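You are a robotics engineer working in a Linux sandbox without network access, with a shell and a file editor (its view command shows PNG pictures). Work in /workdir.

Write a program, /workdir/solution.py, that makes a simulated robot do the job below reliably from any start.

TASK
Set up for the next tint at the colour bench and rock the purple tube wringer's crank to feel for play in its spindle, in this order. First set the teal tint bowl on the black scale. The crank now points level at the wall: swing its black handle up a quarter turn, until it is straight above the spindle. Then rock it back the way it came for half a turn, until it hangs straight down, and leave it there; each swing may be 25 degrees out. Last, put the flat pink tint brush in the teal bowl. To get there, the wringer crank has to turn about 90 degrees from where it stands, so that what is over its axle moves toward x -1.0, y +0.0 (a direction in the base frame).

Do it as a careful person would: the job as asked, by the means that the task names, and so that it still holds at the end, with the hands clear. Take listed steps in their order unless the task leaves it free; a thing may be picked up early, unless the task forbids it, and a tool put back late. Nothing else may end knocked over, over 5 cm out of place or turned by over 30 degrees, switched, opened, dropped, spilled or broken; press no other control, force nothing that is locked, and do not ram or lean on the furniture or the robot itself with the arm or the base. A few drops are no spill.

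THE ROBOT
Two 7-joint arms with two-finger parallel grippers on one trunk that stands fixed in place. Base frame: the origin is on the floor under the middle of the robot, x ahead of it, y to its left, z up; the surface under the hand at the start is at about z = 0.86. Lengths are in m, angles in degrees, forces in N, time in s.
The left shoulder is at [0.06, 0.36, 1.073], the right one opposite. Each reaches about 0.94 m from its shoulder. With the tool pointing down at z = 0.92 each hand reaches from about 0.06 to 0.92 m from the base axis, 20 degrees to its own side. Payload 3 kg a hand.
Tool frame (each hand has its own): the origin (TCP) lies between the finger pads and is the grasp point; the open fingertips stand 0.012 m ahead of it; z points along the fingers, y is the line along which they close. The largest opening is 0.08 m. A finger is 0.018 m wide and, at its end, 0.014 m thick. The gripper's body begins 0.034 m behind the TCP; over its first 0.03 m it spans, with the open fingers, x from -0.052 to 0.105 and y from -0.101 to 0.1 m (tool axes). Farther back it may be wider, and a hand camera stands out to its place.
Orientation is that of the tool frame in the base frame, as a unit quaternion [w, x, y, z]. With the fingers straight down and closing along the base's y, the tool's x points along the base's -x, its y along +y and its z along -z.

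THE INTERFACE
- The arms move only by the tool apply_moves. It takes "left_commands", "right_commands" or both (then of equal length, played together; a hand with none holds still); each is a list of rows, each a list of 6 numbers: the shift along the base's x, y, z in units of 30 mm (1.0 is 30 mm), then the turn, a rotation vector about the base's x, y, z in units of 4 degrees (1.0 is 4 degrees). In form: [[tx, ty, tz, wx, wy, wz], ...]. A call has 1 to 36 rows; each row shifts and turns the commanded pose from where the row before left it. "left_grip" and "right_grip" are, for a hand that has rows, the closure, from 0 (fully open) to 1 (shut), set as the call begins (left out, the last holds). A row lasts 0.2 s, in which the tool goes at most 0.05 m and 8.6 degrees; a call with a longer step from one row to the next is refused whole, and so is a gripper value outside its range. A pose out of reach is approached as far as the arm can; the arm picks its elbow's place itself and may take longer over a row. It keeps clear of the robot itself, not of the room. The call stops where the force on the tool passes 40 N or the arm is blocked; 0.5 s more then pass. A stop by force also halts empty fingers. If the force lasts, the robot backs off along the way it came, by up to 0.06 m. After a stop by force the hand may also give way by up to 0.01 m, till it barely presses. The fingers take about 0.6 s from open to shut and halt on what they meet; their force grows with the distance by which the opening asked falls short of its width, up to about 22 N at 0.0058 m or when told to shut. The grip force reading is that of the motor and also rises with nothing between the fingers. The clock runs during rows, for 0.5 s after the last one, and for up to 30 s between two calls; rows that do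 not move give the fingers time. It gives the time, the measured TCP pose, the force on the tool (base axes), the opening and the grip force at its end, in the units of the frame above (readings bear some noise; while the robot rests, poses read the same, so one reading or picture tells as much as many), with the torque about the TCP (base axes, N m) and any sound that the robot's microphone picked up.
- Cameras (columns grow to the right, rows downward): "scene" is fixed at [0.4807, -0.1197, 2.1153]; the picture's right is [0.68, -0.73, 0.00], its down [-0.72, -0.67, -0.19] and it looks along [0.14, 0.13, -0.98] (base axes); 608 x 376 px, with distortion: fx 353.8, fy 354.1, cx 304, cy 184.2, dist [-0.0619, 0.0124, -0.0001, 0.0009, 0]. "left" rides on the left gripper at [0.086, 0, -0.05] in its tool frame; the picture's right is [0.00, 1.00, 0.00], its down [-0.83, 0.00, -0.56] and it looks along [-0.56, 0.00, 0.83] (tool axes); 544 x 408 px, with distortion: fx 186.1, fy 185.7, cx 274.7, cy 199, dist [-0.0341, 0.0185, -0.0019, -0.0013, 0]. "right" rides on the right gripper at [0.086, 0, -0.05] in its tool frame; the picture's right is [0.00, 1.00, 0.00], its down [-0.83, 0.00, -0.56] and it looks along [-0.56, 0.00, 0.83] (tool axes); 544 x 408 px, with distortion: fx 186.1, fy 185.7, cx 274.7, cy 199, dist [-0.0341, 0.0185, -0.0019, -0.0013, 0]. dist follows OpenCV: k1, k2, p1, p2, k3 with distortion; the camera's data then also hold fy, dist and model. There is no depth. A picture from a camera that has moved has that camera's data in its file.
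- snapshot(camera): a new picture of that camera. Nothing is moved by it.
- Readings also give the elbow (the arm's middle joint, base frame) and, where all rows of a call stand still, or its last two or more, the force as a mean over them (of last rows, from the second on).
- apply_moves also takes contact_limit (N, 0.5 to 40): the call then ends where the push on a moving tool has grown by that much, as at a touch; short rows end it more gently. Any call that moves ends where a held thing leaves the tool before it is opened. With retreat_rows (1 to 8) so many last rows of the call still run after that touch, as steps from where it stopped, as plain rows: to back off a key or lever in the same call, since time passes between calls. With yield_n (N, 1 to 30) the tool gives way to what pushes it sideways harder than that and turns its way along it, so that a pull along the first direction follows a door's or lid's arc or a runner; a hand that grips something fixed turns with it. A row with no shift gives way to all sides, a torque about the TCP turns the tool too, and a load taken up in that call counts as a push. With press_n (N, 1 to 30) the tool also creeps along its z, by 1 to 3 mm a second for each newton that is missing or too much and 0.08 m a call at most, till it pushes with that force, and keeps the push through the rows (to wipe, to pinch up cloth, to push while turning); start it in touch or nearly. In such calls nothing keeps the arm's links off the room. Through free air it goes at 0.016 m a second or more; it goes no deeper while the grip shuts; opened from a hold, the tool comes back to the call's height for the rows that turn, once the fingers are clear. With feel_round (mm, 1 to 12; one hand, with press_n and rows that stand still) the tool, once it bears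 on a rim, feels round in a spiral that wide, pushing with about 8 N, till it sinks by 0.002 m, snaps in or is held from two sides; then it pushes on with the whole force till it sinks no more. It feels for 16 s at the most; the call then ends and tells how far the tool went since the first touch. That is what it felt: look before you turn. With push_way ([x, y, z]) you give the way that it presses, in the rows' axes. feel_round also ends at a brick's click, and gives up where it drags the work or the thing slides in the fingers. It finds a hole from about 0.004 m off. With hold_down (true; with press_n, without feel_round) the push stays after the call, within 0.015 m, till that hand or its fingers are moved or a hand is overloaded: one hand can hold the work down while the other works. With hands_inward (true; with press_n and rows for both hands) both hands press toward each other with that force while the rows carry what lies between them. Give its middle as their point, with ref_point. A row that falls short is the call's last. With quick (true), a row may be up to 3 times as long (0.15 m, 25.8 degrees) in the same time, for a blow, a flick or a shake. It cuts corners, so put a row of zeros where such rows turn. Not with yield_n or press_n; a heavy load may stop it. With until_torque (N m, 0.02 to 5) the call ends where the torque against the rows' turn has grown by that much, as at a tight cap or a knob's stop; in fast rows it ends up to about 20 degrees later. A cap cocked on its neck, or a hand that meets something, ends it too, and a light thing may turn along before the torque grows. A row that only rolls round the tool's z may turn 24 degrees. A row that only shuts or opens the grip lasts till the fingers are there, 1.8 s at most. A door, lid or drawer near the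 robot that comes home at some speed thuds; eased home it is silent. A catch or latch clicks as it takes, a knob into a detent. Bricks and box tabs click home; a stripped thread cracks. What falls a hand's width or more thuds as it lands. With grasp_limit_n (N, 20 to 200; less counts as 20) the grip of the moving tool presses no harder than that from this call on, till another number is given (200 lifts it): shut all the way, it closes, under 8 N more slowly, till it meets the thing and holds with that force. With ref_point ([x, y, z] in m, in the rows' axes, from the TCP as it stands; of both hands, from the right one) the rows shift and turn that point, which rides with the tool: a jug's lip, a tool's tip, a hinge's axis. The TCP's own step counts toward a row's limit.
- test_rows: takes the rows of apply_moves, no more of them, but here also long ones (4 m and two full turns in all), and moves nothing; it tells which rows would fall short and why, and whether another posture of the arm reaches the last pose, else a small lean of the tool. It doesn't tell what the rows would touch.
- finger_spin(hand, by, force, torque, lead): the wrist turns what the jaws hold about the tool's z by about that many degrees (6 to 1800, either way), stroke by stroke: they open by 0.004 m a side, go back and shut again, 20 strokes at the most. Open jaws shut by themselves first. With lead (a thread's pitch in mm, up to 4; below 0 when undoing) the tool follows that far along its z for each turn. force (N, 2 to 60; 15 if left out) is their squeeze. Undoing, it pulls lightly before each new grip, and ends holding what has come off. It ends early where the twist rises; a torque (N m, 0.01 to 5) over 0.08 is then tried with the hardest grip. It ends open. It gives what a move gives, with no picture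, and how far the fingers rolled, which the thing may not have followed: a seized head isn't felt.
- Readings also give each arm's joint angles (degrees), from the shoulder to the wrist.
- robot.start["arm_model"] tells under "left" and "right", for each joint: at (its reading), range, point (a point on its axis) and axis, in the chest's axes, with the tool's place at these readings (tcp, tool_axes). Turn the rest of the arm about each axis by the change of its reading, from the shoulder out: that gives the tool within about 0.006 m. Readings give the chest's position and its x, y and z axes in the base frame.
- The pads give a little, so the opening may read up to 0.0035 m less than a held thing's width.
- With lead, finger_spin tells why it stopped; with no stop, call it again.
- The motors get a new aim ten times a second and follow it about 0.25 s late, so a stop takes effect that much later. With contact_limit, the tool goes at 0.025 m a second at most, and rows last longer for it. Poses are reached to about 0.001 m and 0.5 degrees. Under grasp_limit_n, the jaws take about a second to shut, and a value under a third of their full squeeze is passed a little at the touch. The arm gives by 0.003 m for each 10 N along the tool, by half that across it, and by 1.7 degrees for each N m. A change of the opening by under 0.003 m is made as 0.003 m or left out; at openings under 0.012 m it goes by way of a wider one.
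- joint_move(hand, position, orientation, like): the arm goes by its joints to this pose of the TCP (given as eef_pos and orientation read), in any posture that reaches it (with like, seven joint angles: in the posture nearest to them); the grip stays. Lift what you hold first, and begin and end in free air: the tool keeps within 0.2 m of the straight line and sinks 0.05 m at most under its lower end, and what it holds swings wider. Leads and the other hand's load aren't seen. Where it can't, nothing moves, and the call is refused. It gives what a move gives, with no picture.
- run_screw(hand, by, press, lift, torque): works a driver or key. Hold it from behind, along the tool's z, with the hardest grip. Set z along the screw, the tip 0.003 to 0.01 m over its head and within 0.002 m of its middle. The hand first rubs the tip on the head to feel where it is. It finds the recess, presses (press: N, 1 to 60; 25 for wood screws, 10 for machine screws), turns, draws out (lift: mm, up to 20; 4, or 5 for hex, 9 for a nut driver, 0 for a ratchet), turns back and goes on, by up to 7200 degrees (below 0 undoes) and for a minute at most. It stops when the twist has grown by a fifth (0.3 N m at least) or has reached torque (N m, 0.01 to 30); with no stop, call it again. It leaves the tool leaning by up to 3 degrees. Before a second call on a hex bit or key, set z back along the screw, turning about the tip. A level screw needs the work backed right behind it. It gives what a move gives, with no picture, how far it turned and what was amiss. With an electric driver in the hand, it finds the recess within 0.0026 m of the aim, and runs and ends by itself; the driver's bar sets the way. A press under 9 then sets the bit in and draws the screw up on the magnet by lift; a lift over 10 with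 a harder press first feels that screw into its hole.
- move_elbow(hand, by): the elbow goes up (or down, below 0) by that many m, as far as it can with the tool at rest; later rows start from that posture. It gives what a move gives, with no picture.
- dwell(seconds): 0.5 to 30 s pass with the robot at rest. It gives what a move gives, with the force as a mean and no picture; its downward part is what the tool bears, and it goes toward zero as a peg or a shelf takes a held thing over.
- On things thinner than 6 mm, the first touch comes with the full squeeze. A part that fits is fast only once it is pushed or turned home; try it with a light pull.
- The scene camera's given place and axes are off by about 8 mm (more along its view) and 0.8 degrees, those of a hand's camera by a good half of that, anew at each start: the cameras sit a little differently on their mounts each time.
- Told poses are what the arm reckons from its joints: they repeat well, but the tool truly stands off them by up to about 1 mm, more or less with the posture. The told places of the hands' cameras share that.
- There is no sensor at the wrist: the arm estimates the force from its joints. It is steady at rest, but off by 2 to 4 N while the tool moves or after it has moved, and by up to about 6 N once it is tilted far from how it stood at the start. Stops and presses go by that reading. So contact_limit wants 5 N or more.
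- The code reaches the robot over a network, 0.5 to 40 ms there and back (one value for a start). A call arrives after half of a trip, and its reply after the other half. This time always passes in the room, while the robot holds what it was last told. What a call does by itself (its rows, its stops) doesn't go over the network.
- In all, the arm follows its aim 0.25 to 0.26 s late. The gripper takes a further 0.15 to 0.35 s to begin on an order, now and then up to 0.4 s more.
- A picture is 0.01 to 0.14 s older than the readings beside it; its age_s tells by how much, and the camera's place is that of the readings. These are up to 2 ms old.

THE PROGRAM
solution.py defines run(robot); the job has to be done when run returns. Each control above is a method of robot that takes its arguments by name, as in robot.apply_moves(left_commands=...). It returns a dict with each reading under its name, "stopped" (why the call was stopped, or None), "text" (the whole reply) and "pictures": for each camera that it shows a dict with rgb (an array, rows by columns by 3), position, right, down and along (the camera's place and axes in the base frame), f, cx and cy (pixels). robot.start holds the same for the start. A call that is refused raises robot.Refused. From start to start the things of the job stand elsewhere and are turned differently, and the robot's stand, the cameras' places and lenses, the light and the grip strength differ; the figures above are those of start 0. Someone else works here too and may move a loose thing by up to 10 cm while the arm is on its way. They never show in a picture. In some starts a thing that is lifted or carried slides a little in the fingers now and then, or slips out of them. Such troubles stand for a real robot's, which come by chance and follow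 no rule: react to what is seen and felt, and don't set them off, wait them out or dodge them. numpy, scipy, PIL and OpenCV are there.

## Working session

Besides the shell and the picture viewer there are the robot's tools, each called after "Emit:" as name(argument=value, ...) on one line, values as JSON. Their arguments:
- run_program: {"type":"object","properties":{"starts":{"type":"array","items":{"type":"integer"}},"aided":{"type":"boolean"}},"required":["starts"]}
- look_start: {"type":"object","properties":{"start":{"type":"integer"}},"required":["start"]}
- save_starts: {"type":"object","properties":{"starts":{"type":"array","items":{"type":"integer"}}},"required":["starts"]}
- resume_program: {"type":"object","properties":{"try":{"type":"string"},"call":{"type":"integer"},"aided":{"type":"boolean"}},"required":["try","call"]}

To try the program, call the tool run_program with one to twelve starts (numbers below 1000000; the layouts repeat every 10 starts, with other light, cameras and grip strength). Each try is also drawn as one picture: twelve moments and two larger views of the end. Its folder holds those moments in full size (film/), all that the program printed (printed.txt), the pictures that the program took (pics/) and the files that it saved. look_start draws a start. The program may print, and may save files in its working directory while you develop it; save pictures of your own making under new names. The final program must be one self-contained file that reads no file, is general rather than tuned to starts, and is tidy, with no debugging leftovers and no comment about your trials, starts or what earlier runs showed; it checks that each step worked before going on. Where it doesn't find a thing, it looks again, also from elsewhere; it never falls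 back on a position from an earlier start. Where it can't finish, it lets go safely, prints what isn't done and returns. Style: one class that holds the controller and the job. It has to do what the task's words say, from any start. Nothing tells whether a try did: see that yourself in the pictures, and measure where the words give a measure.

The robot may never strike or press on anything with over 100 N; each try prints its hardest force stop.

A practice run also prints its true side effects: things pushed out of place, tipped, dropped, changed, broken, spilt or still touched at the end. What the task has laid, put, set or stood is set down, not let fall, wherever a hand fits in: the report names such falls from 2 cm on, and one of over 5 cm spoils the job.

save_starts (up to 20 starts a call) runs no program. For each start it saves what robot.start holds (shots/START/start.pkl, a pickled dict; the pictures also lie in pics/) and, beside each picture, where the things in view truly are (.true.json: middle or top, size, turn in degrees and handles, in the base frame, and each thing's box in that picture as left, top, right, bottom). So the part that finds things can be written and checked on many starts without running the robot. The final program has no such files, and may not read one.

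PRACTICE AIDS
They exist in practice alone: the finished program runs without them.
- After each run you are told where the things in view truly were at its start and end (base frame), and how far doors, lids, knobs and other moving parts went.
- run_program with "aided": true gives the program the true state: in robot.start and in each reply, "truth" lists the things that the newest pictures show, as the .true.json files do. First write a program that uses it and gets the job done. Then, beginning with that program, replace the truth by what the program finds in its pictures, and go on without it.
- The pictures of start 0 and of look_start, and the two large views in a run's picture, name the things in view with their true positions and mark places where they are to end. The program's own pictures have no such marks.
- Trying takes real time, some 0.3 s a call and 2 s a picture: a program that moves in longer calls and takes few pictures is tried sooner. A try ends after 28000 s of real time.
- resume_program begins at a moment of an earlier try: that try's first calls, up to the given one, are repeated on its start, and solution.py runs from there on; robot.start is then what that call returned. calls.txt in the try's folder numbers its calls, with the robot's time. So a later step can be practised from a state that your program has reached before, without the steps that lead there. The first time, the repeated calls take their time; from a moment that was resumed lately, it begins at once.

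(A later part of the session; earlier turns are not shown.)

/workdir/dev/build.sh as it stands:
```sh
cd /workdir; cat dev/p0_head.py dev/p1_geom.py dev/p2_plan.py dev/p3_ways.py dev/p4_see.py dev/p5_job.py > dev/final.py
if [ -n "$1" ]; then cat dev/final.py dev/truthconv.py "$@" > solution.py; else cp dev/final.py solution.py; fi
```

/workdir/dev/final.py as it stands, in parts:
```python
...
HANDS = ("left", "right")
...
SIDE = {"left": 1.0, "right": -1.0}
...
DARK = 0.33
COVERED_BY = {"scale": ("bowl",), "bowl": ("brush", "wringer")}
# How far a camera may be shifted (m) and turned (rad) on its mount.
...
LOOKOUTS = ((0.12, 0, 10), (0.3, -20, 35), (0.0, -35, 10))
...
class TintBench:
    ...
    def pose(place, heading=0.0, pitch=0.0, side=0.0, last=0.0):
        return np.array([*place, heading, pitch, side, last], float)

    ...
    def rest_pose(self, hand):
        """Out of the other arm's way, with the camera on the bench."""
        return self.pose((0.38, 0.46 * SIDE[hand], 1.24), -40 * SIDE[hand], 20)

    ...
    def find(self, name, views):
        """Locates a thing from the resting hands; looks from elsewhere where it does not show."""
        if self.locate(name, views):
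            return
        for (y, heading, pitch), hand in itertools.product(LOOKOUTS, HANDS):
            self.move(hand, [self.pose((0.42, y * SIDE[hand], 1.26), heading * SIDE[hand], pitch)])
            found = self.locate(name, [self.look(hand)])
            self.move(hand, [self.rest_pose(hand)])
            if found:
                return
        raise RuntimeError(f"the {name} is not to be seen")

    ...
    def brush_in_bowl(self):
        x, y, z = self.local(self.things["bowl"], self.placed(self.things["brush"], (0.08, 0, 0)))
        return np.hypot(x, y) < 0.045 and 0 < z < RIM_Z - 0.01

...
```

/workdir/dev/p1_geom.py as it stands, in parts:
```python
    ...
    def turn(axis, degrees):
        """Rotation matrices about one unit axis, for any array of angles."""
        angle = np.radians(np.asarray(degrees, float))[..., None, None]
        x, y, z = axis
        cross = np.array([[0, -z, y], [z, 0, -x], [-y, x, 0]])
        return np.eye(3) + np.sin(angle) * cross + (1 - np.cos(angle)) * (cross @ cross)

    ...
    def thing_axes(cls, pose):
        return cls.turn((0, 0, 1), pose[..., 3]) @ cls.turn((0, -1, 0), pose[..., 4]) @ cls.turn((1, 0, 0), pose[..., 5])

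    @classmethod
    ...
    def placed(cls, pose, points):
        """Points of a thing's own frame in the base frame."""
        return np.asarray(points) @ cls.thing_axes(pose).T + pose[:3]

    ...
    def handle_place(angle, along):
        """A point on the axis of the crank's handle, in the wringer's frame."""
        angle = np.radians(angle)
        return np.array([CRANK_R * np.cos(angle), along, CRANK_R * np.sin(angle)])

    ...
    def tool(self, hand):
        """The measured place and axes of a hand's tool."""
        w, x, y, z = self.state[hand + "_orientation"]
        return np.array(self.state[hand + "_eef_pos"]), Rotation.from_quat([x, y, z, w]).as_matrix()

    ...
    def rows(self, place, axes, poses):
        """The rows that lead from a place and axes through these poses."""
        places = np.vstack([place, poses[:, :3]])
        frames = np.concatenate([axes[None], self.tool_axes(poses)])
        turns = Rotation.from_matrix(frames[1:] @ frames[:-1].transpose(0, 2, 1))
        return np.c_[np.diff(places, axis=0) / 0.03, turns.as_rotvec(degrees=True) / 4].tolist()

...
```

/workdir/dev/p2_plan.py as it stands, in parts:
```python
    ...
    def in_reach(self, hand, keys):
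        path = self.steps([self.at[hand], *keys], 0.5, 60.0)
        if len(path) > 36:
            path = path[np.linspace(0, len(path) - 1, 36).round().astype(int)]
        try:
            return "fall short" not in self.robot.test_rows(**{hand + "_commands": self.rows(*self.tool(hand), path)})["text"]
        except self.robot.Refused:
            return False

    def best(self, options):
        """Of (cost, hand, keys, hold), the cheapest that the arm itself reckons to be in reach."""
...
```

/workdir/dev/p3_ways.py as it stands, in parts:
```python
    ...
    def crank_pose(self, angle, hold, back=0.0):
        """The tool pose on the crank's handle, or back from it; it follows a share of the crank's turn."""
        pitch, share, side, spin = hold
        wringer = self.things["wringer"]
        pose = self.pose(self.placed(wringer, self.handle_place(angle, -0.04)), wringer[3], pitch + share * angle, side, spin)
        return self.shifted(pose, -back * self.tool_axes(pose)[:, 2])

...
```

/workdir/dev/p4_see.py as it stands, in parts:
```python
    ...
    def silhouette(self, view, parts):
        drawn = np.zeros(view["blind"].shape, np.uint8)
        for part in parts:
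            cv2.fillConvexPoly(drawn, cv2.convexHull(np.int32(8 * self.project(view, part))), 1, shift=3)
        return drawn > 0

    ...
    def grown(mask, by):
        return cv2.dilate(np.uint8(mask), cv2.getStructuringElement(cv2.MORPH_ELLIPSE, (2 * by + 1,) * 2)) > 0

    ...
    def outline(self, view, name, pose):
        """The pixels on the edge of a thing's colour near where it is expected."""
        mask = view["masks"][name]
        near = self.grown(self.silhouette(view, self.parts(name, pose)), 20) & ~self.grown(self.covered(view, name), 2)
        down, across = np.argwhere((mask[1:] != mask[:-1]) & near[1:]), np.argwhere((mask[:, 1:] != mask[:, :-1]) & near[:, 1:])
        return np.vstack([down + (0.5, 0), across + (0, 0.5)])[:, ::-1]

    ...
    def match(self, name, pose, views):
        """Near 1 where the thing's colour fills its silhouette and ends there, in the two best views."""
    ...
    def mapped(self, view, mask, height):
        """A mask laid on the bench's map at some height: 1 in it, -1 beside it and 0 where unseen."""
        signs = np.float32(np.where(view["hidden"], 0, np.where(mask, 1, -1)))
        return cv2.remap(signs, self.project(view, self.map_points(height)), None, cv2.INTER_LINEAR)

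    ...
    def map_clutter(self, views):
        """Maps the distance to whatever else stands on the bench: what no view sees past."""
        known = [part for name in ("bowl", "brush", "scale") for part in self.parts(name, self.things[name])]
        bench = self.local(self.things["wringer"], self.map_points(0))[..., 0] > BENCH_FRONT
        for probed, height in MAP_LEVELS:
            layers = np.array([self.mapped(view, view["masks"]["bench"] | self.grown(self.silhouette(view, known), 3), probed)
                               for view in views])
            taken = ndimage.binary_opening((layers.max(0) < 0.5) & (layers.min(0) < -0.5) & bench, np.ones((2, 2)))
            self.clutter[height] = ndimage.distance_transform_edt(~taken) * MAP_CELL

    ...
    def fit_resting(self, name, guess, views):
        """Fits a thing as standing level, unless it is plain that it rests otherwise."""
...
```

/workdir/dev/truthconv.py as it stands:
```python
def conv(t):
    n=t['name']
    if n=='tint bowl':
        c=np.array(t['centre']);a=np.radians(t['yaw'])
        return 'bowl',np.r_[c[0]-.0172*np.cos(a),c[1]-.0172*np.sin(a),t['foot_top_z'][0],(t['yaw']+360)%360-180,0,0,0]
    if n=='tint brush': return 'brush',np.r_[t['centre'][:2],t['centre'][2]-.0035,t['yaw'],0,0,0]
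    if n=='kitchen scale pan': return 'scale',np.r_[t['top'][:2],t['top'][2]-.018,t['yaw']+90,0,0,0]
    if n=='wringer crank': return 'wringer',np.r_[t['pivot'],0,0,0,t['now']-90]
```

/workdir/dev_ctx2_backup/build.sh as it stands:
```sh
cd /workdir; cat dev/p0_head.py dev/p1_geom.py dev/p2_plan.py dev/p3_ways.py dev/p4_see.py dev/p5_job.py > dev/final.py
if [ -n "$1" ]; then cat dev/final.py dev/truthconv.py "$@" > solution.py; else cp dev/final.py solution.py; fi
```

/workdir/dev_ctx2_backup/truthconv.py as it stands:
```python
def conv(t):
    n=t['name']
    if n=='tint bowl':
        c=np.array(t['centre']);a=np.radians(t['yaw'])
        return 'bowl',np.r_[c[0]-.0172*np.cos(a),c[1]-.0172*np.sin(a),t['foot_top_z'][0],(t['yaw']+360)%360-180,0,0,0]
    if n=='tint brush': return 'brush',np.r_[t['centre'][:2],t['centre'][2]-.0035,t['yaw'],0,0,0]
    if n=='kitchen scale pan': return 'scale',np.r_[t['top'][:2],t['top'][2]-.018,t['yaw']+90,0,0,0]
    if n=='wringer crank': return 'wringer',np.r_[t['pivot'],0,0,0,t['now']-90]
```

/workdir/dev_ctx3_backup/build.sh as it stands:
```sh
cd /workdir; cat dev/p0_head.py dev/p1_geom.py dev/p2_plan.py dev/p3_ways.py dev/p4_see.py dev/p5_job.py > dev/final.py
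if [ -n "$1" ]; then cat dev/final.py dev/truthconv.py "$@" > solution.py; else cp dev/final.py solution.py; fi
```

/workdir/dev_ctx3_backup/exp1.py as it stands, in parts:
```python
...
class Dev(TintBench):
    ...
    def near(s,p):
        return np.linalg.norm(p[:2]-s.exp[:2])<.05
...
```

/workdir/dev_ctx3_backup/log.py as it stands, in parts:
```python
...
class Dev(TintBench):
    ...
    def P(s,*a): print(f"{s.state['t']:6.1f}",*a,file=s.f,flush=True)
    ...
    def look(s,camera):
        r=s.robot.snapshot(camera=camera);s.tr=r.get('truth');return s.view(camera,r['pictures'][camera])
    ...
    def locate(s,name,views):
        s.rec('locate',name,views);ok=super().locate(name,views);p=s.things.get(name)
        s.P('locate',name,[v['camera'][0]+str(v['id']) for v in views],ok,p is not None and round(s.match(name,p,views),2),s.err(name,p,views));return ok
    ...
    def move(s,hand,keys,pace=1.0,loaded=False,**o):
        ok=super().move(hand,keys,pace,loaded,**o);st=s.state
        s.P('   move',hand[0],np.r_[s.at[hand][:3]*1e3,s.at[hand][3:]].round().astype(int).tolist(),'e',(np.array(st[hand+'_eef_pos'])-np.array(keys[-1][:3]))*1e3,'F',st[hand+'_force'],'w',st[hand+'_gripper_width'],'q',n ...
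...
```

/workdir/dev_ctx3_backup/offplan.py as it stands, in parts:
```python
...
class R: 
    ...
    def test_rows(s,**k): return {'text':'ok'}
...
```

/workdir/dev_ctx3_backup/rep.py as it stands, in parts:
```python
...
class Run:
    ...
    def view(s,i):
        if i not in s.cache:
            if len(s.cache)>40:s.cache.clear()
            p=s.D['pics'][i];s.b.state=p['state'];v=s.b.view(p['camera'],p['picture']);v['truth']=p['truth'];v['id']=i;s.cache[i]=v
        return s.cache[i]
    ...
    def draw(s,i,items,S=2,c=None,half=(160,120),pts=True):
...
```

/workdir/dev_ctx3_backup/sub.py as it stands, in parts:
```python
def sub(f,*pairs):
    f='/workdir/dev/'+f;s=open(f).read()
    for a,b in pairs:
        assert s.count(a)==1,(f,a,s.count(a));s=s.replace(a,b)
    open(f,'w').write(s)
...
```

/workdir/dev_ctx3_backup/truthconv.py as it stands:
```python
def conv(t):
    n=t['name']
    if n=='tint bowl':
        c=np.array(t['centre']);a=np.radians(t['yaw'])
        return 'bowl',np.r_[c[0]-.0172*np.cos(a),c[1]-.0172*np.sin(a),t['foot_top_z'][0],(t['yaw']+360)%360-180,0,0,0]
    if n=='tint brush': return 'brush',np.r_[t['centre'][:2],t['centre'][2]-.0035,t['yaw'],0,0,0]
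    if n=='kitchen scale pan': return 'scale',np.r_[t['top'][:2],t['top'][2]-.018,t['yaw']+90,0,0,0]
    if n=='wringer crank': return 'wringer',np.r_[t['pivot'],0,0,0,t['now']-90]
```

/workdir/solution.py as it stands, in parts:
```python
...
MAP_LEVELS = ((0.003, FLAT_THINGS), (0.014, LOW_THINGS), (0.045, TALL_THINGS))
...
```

View /tmp/v.png

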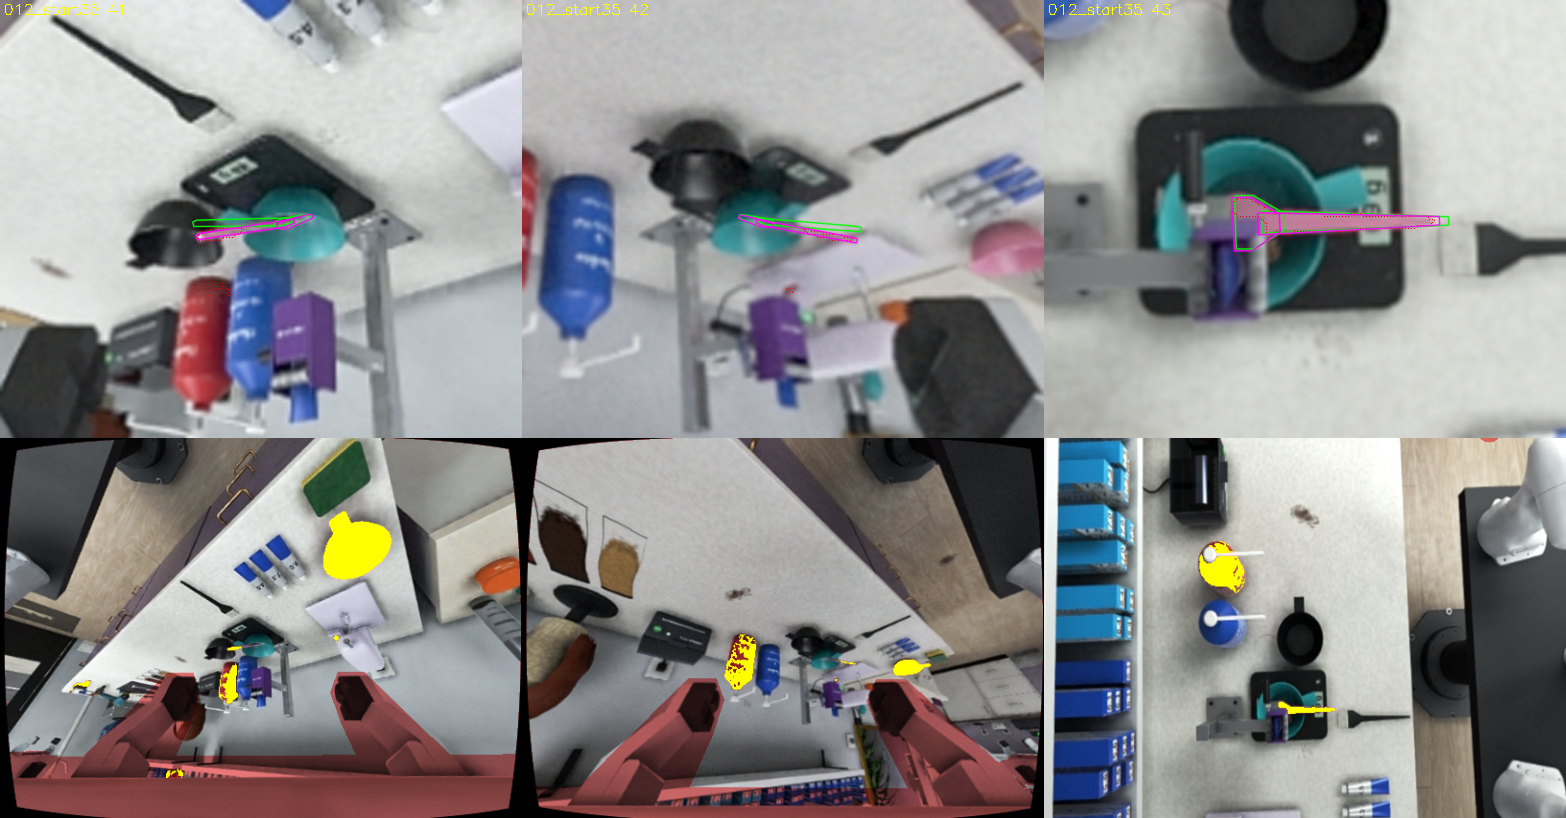

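```bash
cd /workdir; cat > /tmp/a.py <<'E'
exec(open('/workdir/dev/rep.py').read())
import glob,os
for d in sorted(glob.glob('/workdir/runs/01[12]_*')):
    d=os.path.basename(d);r=Run(d);b=r.b
    e=[e for e in r.D['log'] if e['kind']=='locate' and e['name']=='brush'][-1]
    if not e['things']['brush'][4]:continue
    V=[r.view(i) for i in e['views']];o=d
    for cov in ((),('wringer',),('bowl','wringer')):
        COVERED_BY['brush']=cov;b.things=copy.deepcopy(e['things']);p=b.fit_resting('brush',b.things['brush'],V)
        o+=f" | {b.match('brush',p,V):.2f} {[round(float(b.match('brush',p,[v])),2) for v in V]} {p[4]:.0f}"
    print(o)
E
python3 /tmp/a.py
```

```text
011_start20 | 0.77 [0.54, 0.16, 1.0] -25 | 0.77 [0.54, 0.16, 1.0] -25 | 0.80 [0.61, 0.19, 1.0] -25
011_start21 | 0.93 [0.87, 0.0, 1.0] -28 | 0.93 [0.87, 0.0, 1.0] -28 | 0.93 [0.87, 0.0, 1.0] -27
011_start23 | 0.93 [0.86, 0.0, 1.0] -29 | 0.94 [0.87, 0.0, 1.0] -29 | 0.91 [0.82, 0.0, 1.0] -26
011_start24 | 0.91 [0.82, 0.0, 1.0] -26 | 0.91 [0.81, 0.0, 1.0] -26 | 0.94 [0.88, 0.0, 1.0] -26
011_start25 | 0.64 [0.27, 0.22, 1.0] -27 | 0.64 [0.27, 0.22, 1.0] -27 | 0.64 [0.27, 0.23, 1.0] -27
011_start27 | 0.64 [0.29, 0.0, 1.0] -28 | 0.64 [0.29, 0.0, 1.0] -28 | 0.65 [0.29, 0.0, 1.0] -28
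011_start28 | 0.84 [0.68, 0.28, 1.0] -27 | 0.84 [0.68, 0.28, 1.0] -27 | 0.86 [0.72, 0.3, 1.0] -27
011_start29 | 0.96 [0.93, 0.12, 1.0] -29 | 0.96 [0.93, 0.12, 1.0] -29 | 0.99 [0.98, 0.11, 1.0] -27
012_start30 | 0.68 [0.36, 0.23, 1.0] -27 | 0.68 [0.36, 0.23, 1.0] -27 | 0.68 [0.37, 0.26, 1.0] -26
012_start31 | 0.94 [0.87, 0.26, 1.0] -29 | 0.92 [0.85, 0.26, 1.0] -29 | 0.94 [0.88, 0.3, 1.0] -27
012_start32 | 0.66 [0.32, 0.2, 1.0] -28 | 0.65 [0.3, 0.2, 1.0] -28 | 0.66 [0.32, 0.23, 1.0] -27
012_start33 | 0.90 [0.8, 0.09, 1.0] -29 | 0.90 [0.8, 0.09, 1.0] -29 | 0.90 [0.81, 0.09, 1.0] -27
012_start34 | 0.94 [0.88, 0.0, 1.0] -29 | 0.94 [0.88, 0.0, 1.0] -29 | 0.96 [0.93, 0.0, 1.0] -27
012_start35 | 0.59 [0.27, 0.29, 0.9] -28 | 0.63 [0.27, 0.29, 0.97] -27 | 0.63 [0.27, 0.29, 0.97] -27
012_start36 | 0.91 [0.83, 0.22, 1.0] -29 | 0.88 [0.76, 0.22, 1.0] -27 | 0.89 [0.79, 0.24, 1.0] -26
012_start37 | 0.64 [0.29, 0.0, 1.0] -27 | 0.64 [0.29, 0.0, 1.0] -27 | 0.47 [0.0, 0.0, 0.95] 0
012_start38 | 0.71 [0.58, 0.23, 0.84] -31 | 0.72 [0.59, 0.23, 0.85] -31 | 0.75 [0.64, 0.25, 0.85] -30
012_start39 | 0.91 [0.82, 0.34, 1.0] -29 | 0.91 [0.82, 0.34, 1.0] -29 | 0.93 [0.87, 0.36, 1.0] -27
```

```bash
cd /workdir; cat > dev/force_look.py <<'E'
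_Dev=Dev
class Dev(_Dev):
    def find(s,name,views):
        if name=='brush' and s.things.get('brush',np.zeros(7))[4]:
            for (y, heading, pitch), hand in itertools.product(LOOKOUTS, HANDS):
                keep=s.things['brush']
                s.move(hand, [s.pose((0.42, y * SIDE[hand], 1.26), heading * SIDE[hand], pitch)])
                v=s.look(hand);s.P('LOOKOUT',hand,y,s.locate(name,[v]),s.brush_in_bowl(),s.things['brush'][3:5]);s.things['brush']=keep
                s.move(hand, [s.rest_pose(hand)])
        super().find(name,views)
E
sh dev/build.sh dev/log.py dev/force_look.py
```

```text
(no output)
```

Emit:
run_program(starts=[35,37], aided=true)

```text
start 35: the program ran to its end; ended at 187 s after 118 calls; force stops 0; side effects: none; picture: runs/013_start35/film.png
truly, at the start (base frame, m): tint bowl middle [0.535, -0.282, 0.888], turned -116.0 degrees; kitchen scale pan top [0.778, 0.086, 0.878], turned -90.0 degrees; wringer crank middle [0.838, 0.05, 1.108], turned to 90.0 degrees (shut 0.0, open 360.0); tint brush middle [0.515, 0.056, 0.863], turned 0.0 degrees
truly, at the end (base frame, m): tint bowl middle [0.761, 0.09, 0.906], turned -165.0 degrees; kitchen scale pan top [0.778, 0.086, 0.878], turned -90.0 degrees; wringer crank middle [0.805, 0.05, 1.07], turned to 9.1 degrees (shut 0.0, open 360.0); tint brush middle [0.722, 0.094, 0.935], turned 1.0 degrees; sponge middle [0.46, 0.55, 0.876]; colour cream tube middle [0.546, 0.4, 0.869], turned -90.0 degrees; tint bowl middle [0.582, 0.53, 0.888], turned 180.0 degrees; colour cream tube middle [0.546, 0.345, 0.869], turned -90.0 degrees; tube cap middle [0.61, 0.4, 0.874], turned -90.0 degrees; colour cream tube middle [0.546, 0.29, 0.869], turned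 -90.0 degrees; tube cap middle [0.61, 0.345, 0.874], turned -90.0 degrees
truly, parts that move: wringer crank turns from 0 (shut) to 360 (open) degrees: 90 at the start, 9.1 to 181.8 on the way, 9.1 at the end; 30 vol developer pump slides from 0 (shut) to 13 (open) mm: -0 at the start, -0 to -0 on the way, -0 at the end; kitchen scale tare button slides from 0 (shut) to 2 (open) mm: -0 at the start, -0 to -0 on the way, -0 at the end; foil feed button slides from 0 (shut) to 3 (open) mm: -0 at the start, -0 to -0 on the way, -0 at the end; 20 vol developer pump slides from 0 (shut) to 13 (open) mm: -0 at the start, -0 to -0 on the way, -0 at the end; mixer switch turns from -12 (shut) to 12 (open) degrees: -12 at the start, -12 to -12 on the way, -12 at the end; mixer head turns from 0 (shut) to 65 (open) degrees: -0 at the start, -0 to -0 on the way, -0 at the end; far left top colour drawer slides from 0 (shut) to 352 (open) mm: 0.3 at the start, 0.3 to 0.3 on the way, 0.3 at the end
The bowl lies elsewhere now
Done: set the teal bowl on the scale
Done: rock the wringer's crank
Done: put the pink brush in the bowl

start 37: the program ran to its end; ended at 217 s after 130 calls; force stops 0; side effects: none; picture: runs/013_start37/film.png
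truly, at the start (base frame, m): tint bowl middle [0.552, -0.082, 0.888], turned -7.0 degrees; kitchen scale pan top [0.828, 0.193, 0.878], turned -90.0 degrees; wringer crank middle [0.888, 0.05, 1.108], turned to 90.0 degrees (shut 0.0, open 360.0); tint brush middle [0.555, 0.138, 0.863], turned -168.0 degrees
truly, at the end (base frame, m): tint bowl middle [0.812, 0.177, 0.906], turned 166.0 degrees; kitchen scale pan top [0.828, 0.193, 0.878], turned -90.0 degrees; wringer crank middle [0.851, 0.05, 1.069], turned to 2.9 degrees (shut 0.0, open 360.0); tint brush middle [0.773, 0.172, 0.935], turned 0.0 degrees; sponge middle [0.51, 0.55, 0.876]; colour cream tube middle [0.596, 0.4, 0.869], turned -90.0 degrees; colour cream tube middle [0.596, 0.345, 0.869], turned -90.0 degrees; tint bowl middle [0.632, 0.53, 0.888], turned 180.0 degrees
truly, parts that move: wringer crank turns from 0 (shut) to 360 (open) degrees: 90 at the start, 2.8 to 176.3 on the way, 2.9 at the end; 20 vol developer pump slides from 0 (shut) to 13 (open) mm: -0 at the start, -0 to -0 on the way, -0 at the end; 30 vol developer pump slides from 0 (shut) to 13 (open) mm: -0 at the start, -0 to -0 on the way, -0 at the end; kitchen scale tare button slides from 0 (shut) to 2 (open) mm: -0 at the start, -0 to -0 on the way, -0 at the end; far left top colour drawer slides from 0 (shut) to 352 (open) mm: 0.3 at the start, 0.3 to 0.3 on the way, 0.3 at the end; mixer whisk turns from 0 (shut) to 360 (open) degrees: 0 at the start, 0 to 0 on the way, 0 at the end; mixer switch turns from -12 (shut) to 12 (open) degrees: -12 at the start, -12 to -12 on the way, -12 at the end; mixer head turns from 0 (shut) to 65 (open) degrees: -0 at the start, -0 to -0 on the way, -0 at the end
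Done: set the teal bowl on the scale
Done: rock the wringer's crank
The left hand stopped short: stopped in row 8 (left hand): the held thing left the tool; the commanded pose is now the measured one
The brush has slid in the fingers
Done: put the pink brush in the bowl
```

```bash
cd /workdir; for s in 35 37; do grep -B1 -h 'LOOKOUT' runs/013_start$s/log.txt | grep -v '^--' | cut -c1-150; tail -1 runs/013_start$s/log.txt; done
```

```text
 147.2 locate brush ['l47'] True 0.89 err [ -0.6  -2.1  -0.5  -1.6 -30.    0.    0. ] tilt 29 now None
 147.2 LOOKOUT left 0.12 True True [ -0.6 -30. ]
 153.3 locate brush ['r48'] True 0.62 err [  1.3  -3.2   1.7  -1.8 -27.2   0.    0. ] tilt 29 now None
 153.3 LOOKOUT right 0.12 True True [ -0.8 -27.2]
 158.6 locate brush ['l49'] True 0.8 err [ -3.2  -4.2   1.5  -2.9 -30.2   0.    0. ] tilt 29 now None
 158.6 LOOKOUT left 0.3 True True [ -1.9 -30.2]
 162.8 locate brush ['r50'] False 0.15 err [ -3.8  -1.   -1.7  -0.9 -23.    0.    0. ] tilt 29 now None
 162.8 LOOKOUT right 0.3 False True [  0.1 -23. ]
 168.6 locate brush ['l51'] True 0.91 err [  1.1   1.5  -3.5   0.8 -29.3   0.    0. ] tilt 29 now None
 168.6 LOOKOUT left 0.0 True True [  1.8 -29.3]
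 176.0 locate brush ['r52'] True 0.92 err [ -1.8   2.6   0.6   2.9 -29.6   0.    0. ] tilt 29 now None
 176.0 LOOKOUT right 0.0 True True [  3.9 -29.6]
 186.7    move l [380, 460, 1240, -40, 20, 0, 0] e [-0.4  0.5 -0.8] F [0.4, 0.3, 0.3] w 0.0797 q [23, -58, -31, 138, -14, 80, -38] 
 184.2 locate brush ['l49'] True 0.85 err [ -1.8   0.2   0.3   3.  -32.9   0.    0. ] tilt 29 now None
 184.2 LOOKOUT left 0.12 True True [  3.  -32.9]
 190.4 locate brush ['r50'] False 0.13 err [ -5.6   0.4  -1.7   0.7 -23.    0.    0. ] tilt 29 now None
 190.4 LOOKOUT right 0.12 False True [  0.7 -23. ]
 195.6 locate brush ['l51'] True 0.9 err [ -4.3  -6.8   1.2  -4.6 -30.1   0.    0. ] tilt 29 now None
 195.6 LOOKOUT left 0.3 True True [ -4.6 -30.1]
 199.8 locate brush ['r52'] True 0.79 err [ 96.5 155.4 -71.5 101.9   0.    0.    0. ] tilt 29 now None
 199.8 LOOKOUT right 0.3 True False [101.9   0. ]
 205.6 locate brush ['l53'] True 0.9 err [ -1.8  -1.9  -0.7   1.3 -31.2   0.    0. ] tilt 29 now None
 205.6 LOOKOUT left 0.0 True True [  1.3 -31.2]
 213.0 locate brush ['r54'] True 0.64 err [ -1.8  -0.5   1.7   0.5 -30.2   0.    0. ] tilt 29 now None
 213.0 LOOKOUT right 0.0 True True [  0.5 -30.2]
 216.9 locate brush ['l46', 'r47', 's48'] True 0.64 err [ -0.8  -0.7   0.3   0.7 -28.3   0.    0. ] tilt 29 now None
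```

```bash
cd /workdir; cat > /tmp/a.py <<'E'
exec(open('/workdir/dev/rep.py').read())
r=Run('013_start37');b=r.b
e=[e for e in r.D['log'] if e['kind']=='locate' and e['views']==[52]][0]
b.things=copy.deepcopy(e['things']);v=r.view(52);b.locate('brush',[v])
cv2.imwrite('/tmp/v.png',r.draw(52,[('brush',e['things']['brush'],(0,255,0)),('brush',b.things['brush'],(255,0,255))],S=4,half=(130,100)))
E
python3 /tmp/a.py; cat dev/col.py | head -30
```

```text
import sys;sys.path.insert(0,'dev')
from vis import *
exec(open('dev/truthconv.py').read())
def wb(rgb):
    f=rgb.astype(np.float32);hi=f.max(2);lo=f.min(2)
    g=(hi-lo<0.2*hi)&(hi>np.percentile(hi,40))
    w=np.median(f[g],0);return f/w,w
def pl(pose,P):
    a=np.radians(pose[3]);R=np.array([[np.cos(a),-np.sin(a),0],[np.sin(a),np.cos(a),0],[0,0,1]]);return np.array(P)@R.T+pose[:3]
for s in range(20):
    T={}
    for n,t in truth(s).items():
        c=conv(t)
        if c:T[c[0]]=c[1]
    for cam in('scene','left','right'):
        p=load(f'shots/{s}/pics/000_{cam}.png');f,w=wb(p['rgb']);hsv=cv2.cvtColor(f,cv2.COLOR_RGB2HSV)
        o=f'{s:2d} {cam[0]} {w.astype(int)}'
        for n,P,h0,h1 in(('bowl',[(0,0,.03)],150,210),('brush',[(.055,0,.005)],300,355),('wringer',[(-.02,.03,-.04)],250,300)):
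            if n not in T:continue
            u=proj(p,pl(T[n],P))[0].round().astype(int);r=12
            c=hsv[max(u[1]-r,0):u[1]+r,max(u[0]-r,0):u[0]+r].reshape(-1,3)
            c=c[(c[:,0]>h0)&(c[:,0]<h1)&(c[:,1]>.22)]
            if len(c)>8:o+=f' | {n[:2]} H{np.percentile(c[:,0],5):.0f}-{np.percentile(c[:,0],95):.0f} S{np.percentile(c[:,1],50):.2f}-{np.percentile(c[:,1],90):.2f} V{np.percentile(c[:,2],5):.2f}-{np.percentile(c[:,2],90):.2f}'
            else:o+=' | '+' '*32
        print(o)
```

View /tmp/v.png

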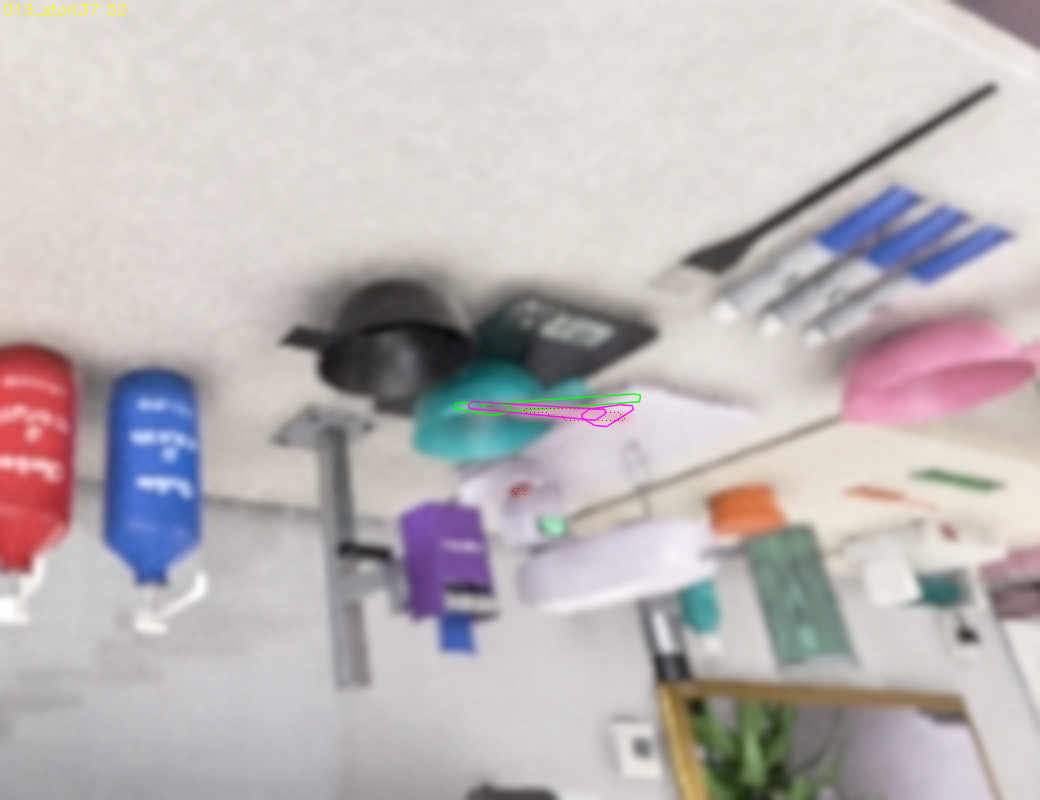

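```bash
cd /workdir; python3 - <<'E'
import sys;sys.path.insert(0,'/workdir/dev')
from sub import *
sub('p5_job.py',('''            found = self.locate(name, [self.look(hand)])
            self.move(hand, [self.rest_pose(hand)])
            if found:
                return
''','''            views = [*views, self.look(hand)]
            self.move(hand, [self.rest_pose(hand)])
            if self.locate(name, views):
                return
'''))
sub('p0_head.py',('COVERED_BY = {"scale": ("bowl",), "bowl": ("brush", "wringer")}','COVERED_BY = {"scale": ("bowl",), "bowl": ("brush", "wringer"), "brush": ("wringer",)}'))
E
sh dev/build.sh dev/log.py; cat > /tmp/a.py <<'E'
exec(open('/workdir/dev/rep.py').read())
for d,base,L in (('013_start37',[46,47,48],range(49,55)),('013_start35',[44,45,46],range(47,53))):
  r=Run(d);b=r.b
  e=[e for e in r.D['log'] if e['kind']=='locate' and e['views']==[L[0]]][0]
  for i in L:
    b.things=copy.deepcopy(e['things']);V=[r.view(k) for k in base+[i]];print(d,i,b.locate('brush',V),round(b.match('brush',b.things['brush'],V),2),b.brush_in_bowl(),b.things['brush'][3:5])
E
python3 /tmp/a.py; awk 'length>120{print FILENAME": "FNR": "length}' dev/final.py; python3 -m pyflakes dev/final.py 2>&1 | head; for w in $(grep -oE '\b[A-Z][A-Z_]{2,}\b' dev/final.py | sort | uniq -c | awk '$1==1{print $2}'); do echo unused $w; done
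```

```text
013_start37 49 True 0.93 True [  1.2 -30.4]
013_start37 50 True 0.7 True [ -0.2 -28.4]
013_start37 51 True 0.89 True [  0.2 -28.2]
013_start37 52 True 0.69 True [  0.  -28.2]
013_start37 53 True 0.95 True [  1.1 -30.7]
013_start37 54 True 0.81 True [ -0.2 -29. ]
013_start35 47 True 0.92 True [  1.  -29.5]
013_start35 48 True 0.88 True [  1.2 -28.7]
013_start35 49 True 0.84 True [  1.3 -29.1]
013_start35 50 True 0.65 True [  1.1 -27.7]
013_start35 51 True 0.94 True [  1.3 -29.8]
013_start35 52 True 0.92 True [  1.4 -28.6]
dev/final.py: 114: 121
dev/final.py: 349: 126
dev/final.py: 493: 126
dev/final.py: 625: 128
dev/final.py: 753: 126
python3.13: No module named pyflakes
unused INTER_LINEAR
unused MORPH_ELLIPSE
unused ZYX
```

```bash
cd /workdir; python3 - <<'E'
import sys;sys.path.insert(0,'/workdir/dev')
from sub import *
sub('p1_geom.py',('''        return cls.turn((0, 0, 1), pose[..., 3]) @ cls.turn((0, -1, 0), pose[..., 4]) @ cls.turn((1, 0, 0), pose[..., 5])
''','''        heading, pitch, side = np.moveaxis(pose[..., 3:6], -1, 0)
        return cls.turn((0, 0, 1), heading) @ cls.turn((0, -1, 0), pitch) @ cls.turn((1, 0, 0), side)
'''))
sub('p2_plan.py',('''        try:
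            return "fall short" not in self.robot.test_rows(**{hand + "_commands": self.rows(*self.tool(hand), path)})["text"]
        except self.robot.Refused:
            return False
''','''        try:
            reply = self.robot.test_rows(**{hand + "_commands": self.rows(*self.tool(hand), path)})
        except self.robot.Refused:
            return False
        return "fall short" not in reply["text"]
'''))
sub('p3_ways.py',('''        pose = self.pose(self.placed(wringer, self.handle_place(angle, -0.04)), wringer[3], pitch + share * angle, side, spin)
''','''        place = self.placed(wringer, self.handle_place(angle, -0.04))
        pose = self.pose(place, wringer[3], pitch + share * angle, side, spin)
'''))
sub('p4_see.py',('''        down, across = np.argwhere((mask[1:] != mask[:-1]) & near[1:]), np.argwhere((mask[:, 1:] != mask[:, :-1]) & near[:, 1:])
''','''        down = np.argwhere((mask[1:] != mask[:-1]) & near[1:])
        across = np.argwhere((mask[:, 1:] != mask[:, :-1]) & near[:, 1:])
'''),('''        for probed, height in MAP_LEVELS:
            layers = np.array([self.mapped(view, view["masks"]["bench"] | self.grown(self.silhouette(view, known), 3), probed)
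                               for view in views])
''','''        frees = [view["masks"]["bench"] | self.grown(self.silhouette(view, known), 3) for view in views]
        for probed, height in MAP_LEVELS:
            layers = np.array([self.mapped(view, free, probed) for view, free in zip(views, frees)])
'''))
E
sh dev/build.sh; awk 'length>120{print FILENAME": "FNR": "length}' solution.py; python3 -c "import ast;ast.parse(open('solution.py').read())"; grep -n 'truth\|open(\|pickle' solution.py; wc -l solution.py; md5sum solution.py
```

```text
1058 solution.py
aa4891f3848991a28d86a68026872fde  solution.py
```

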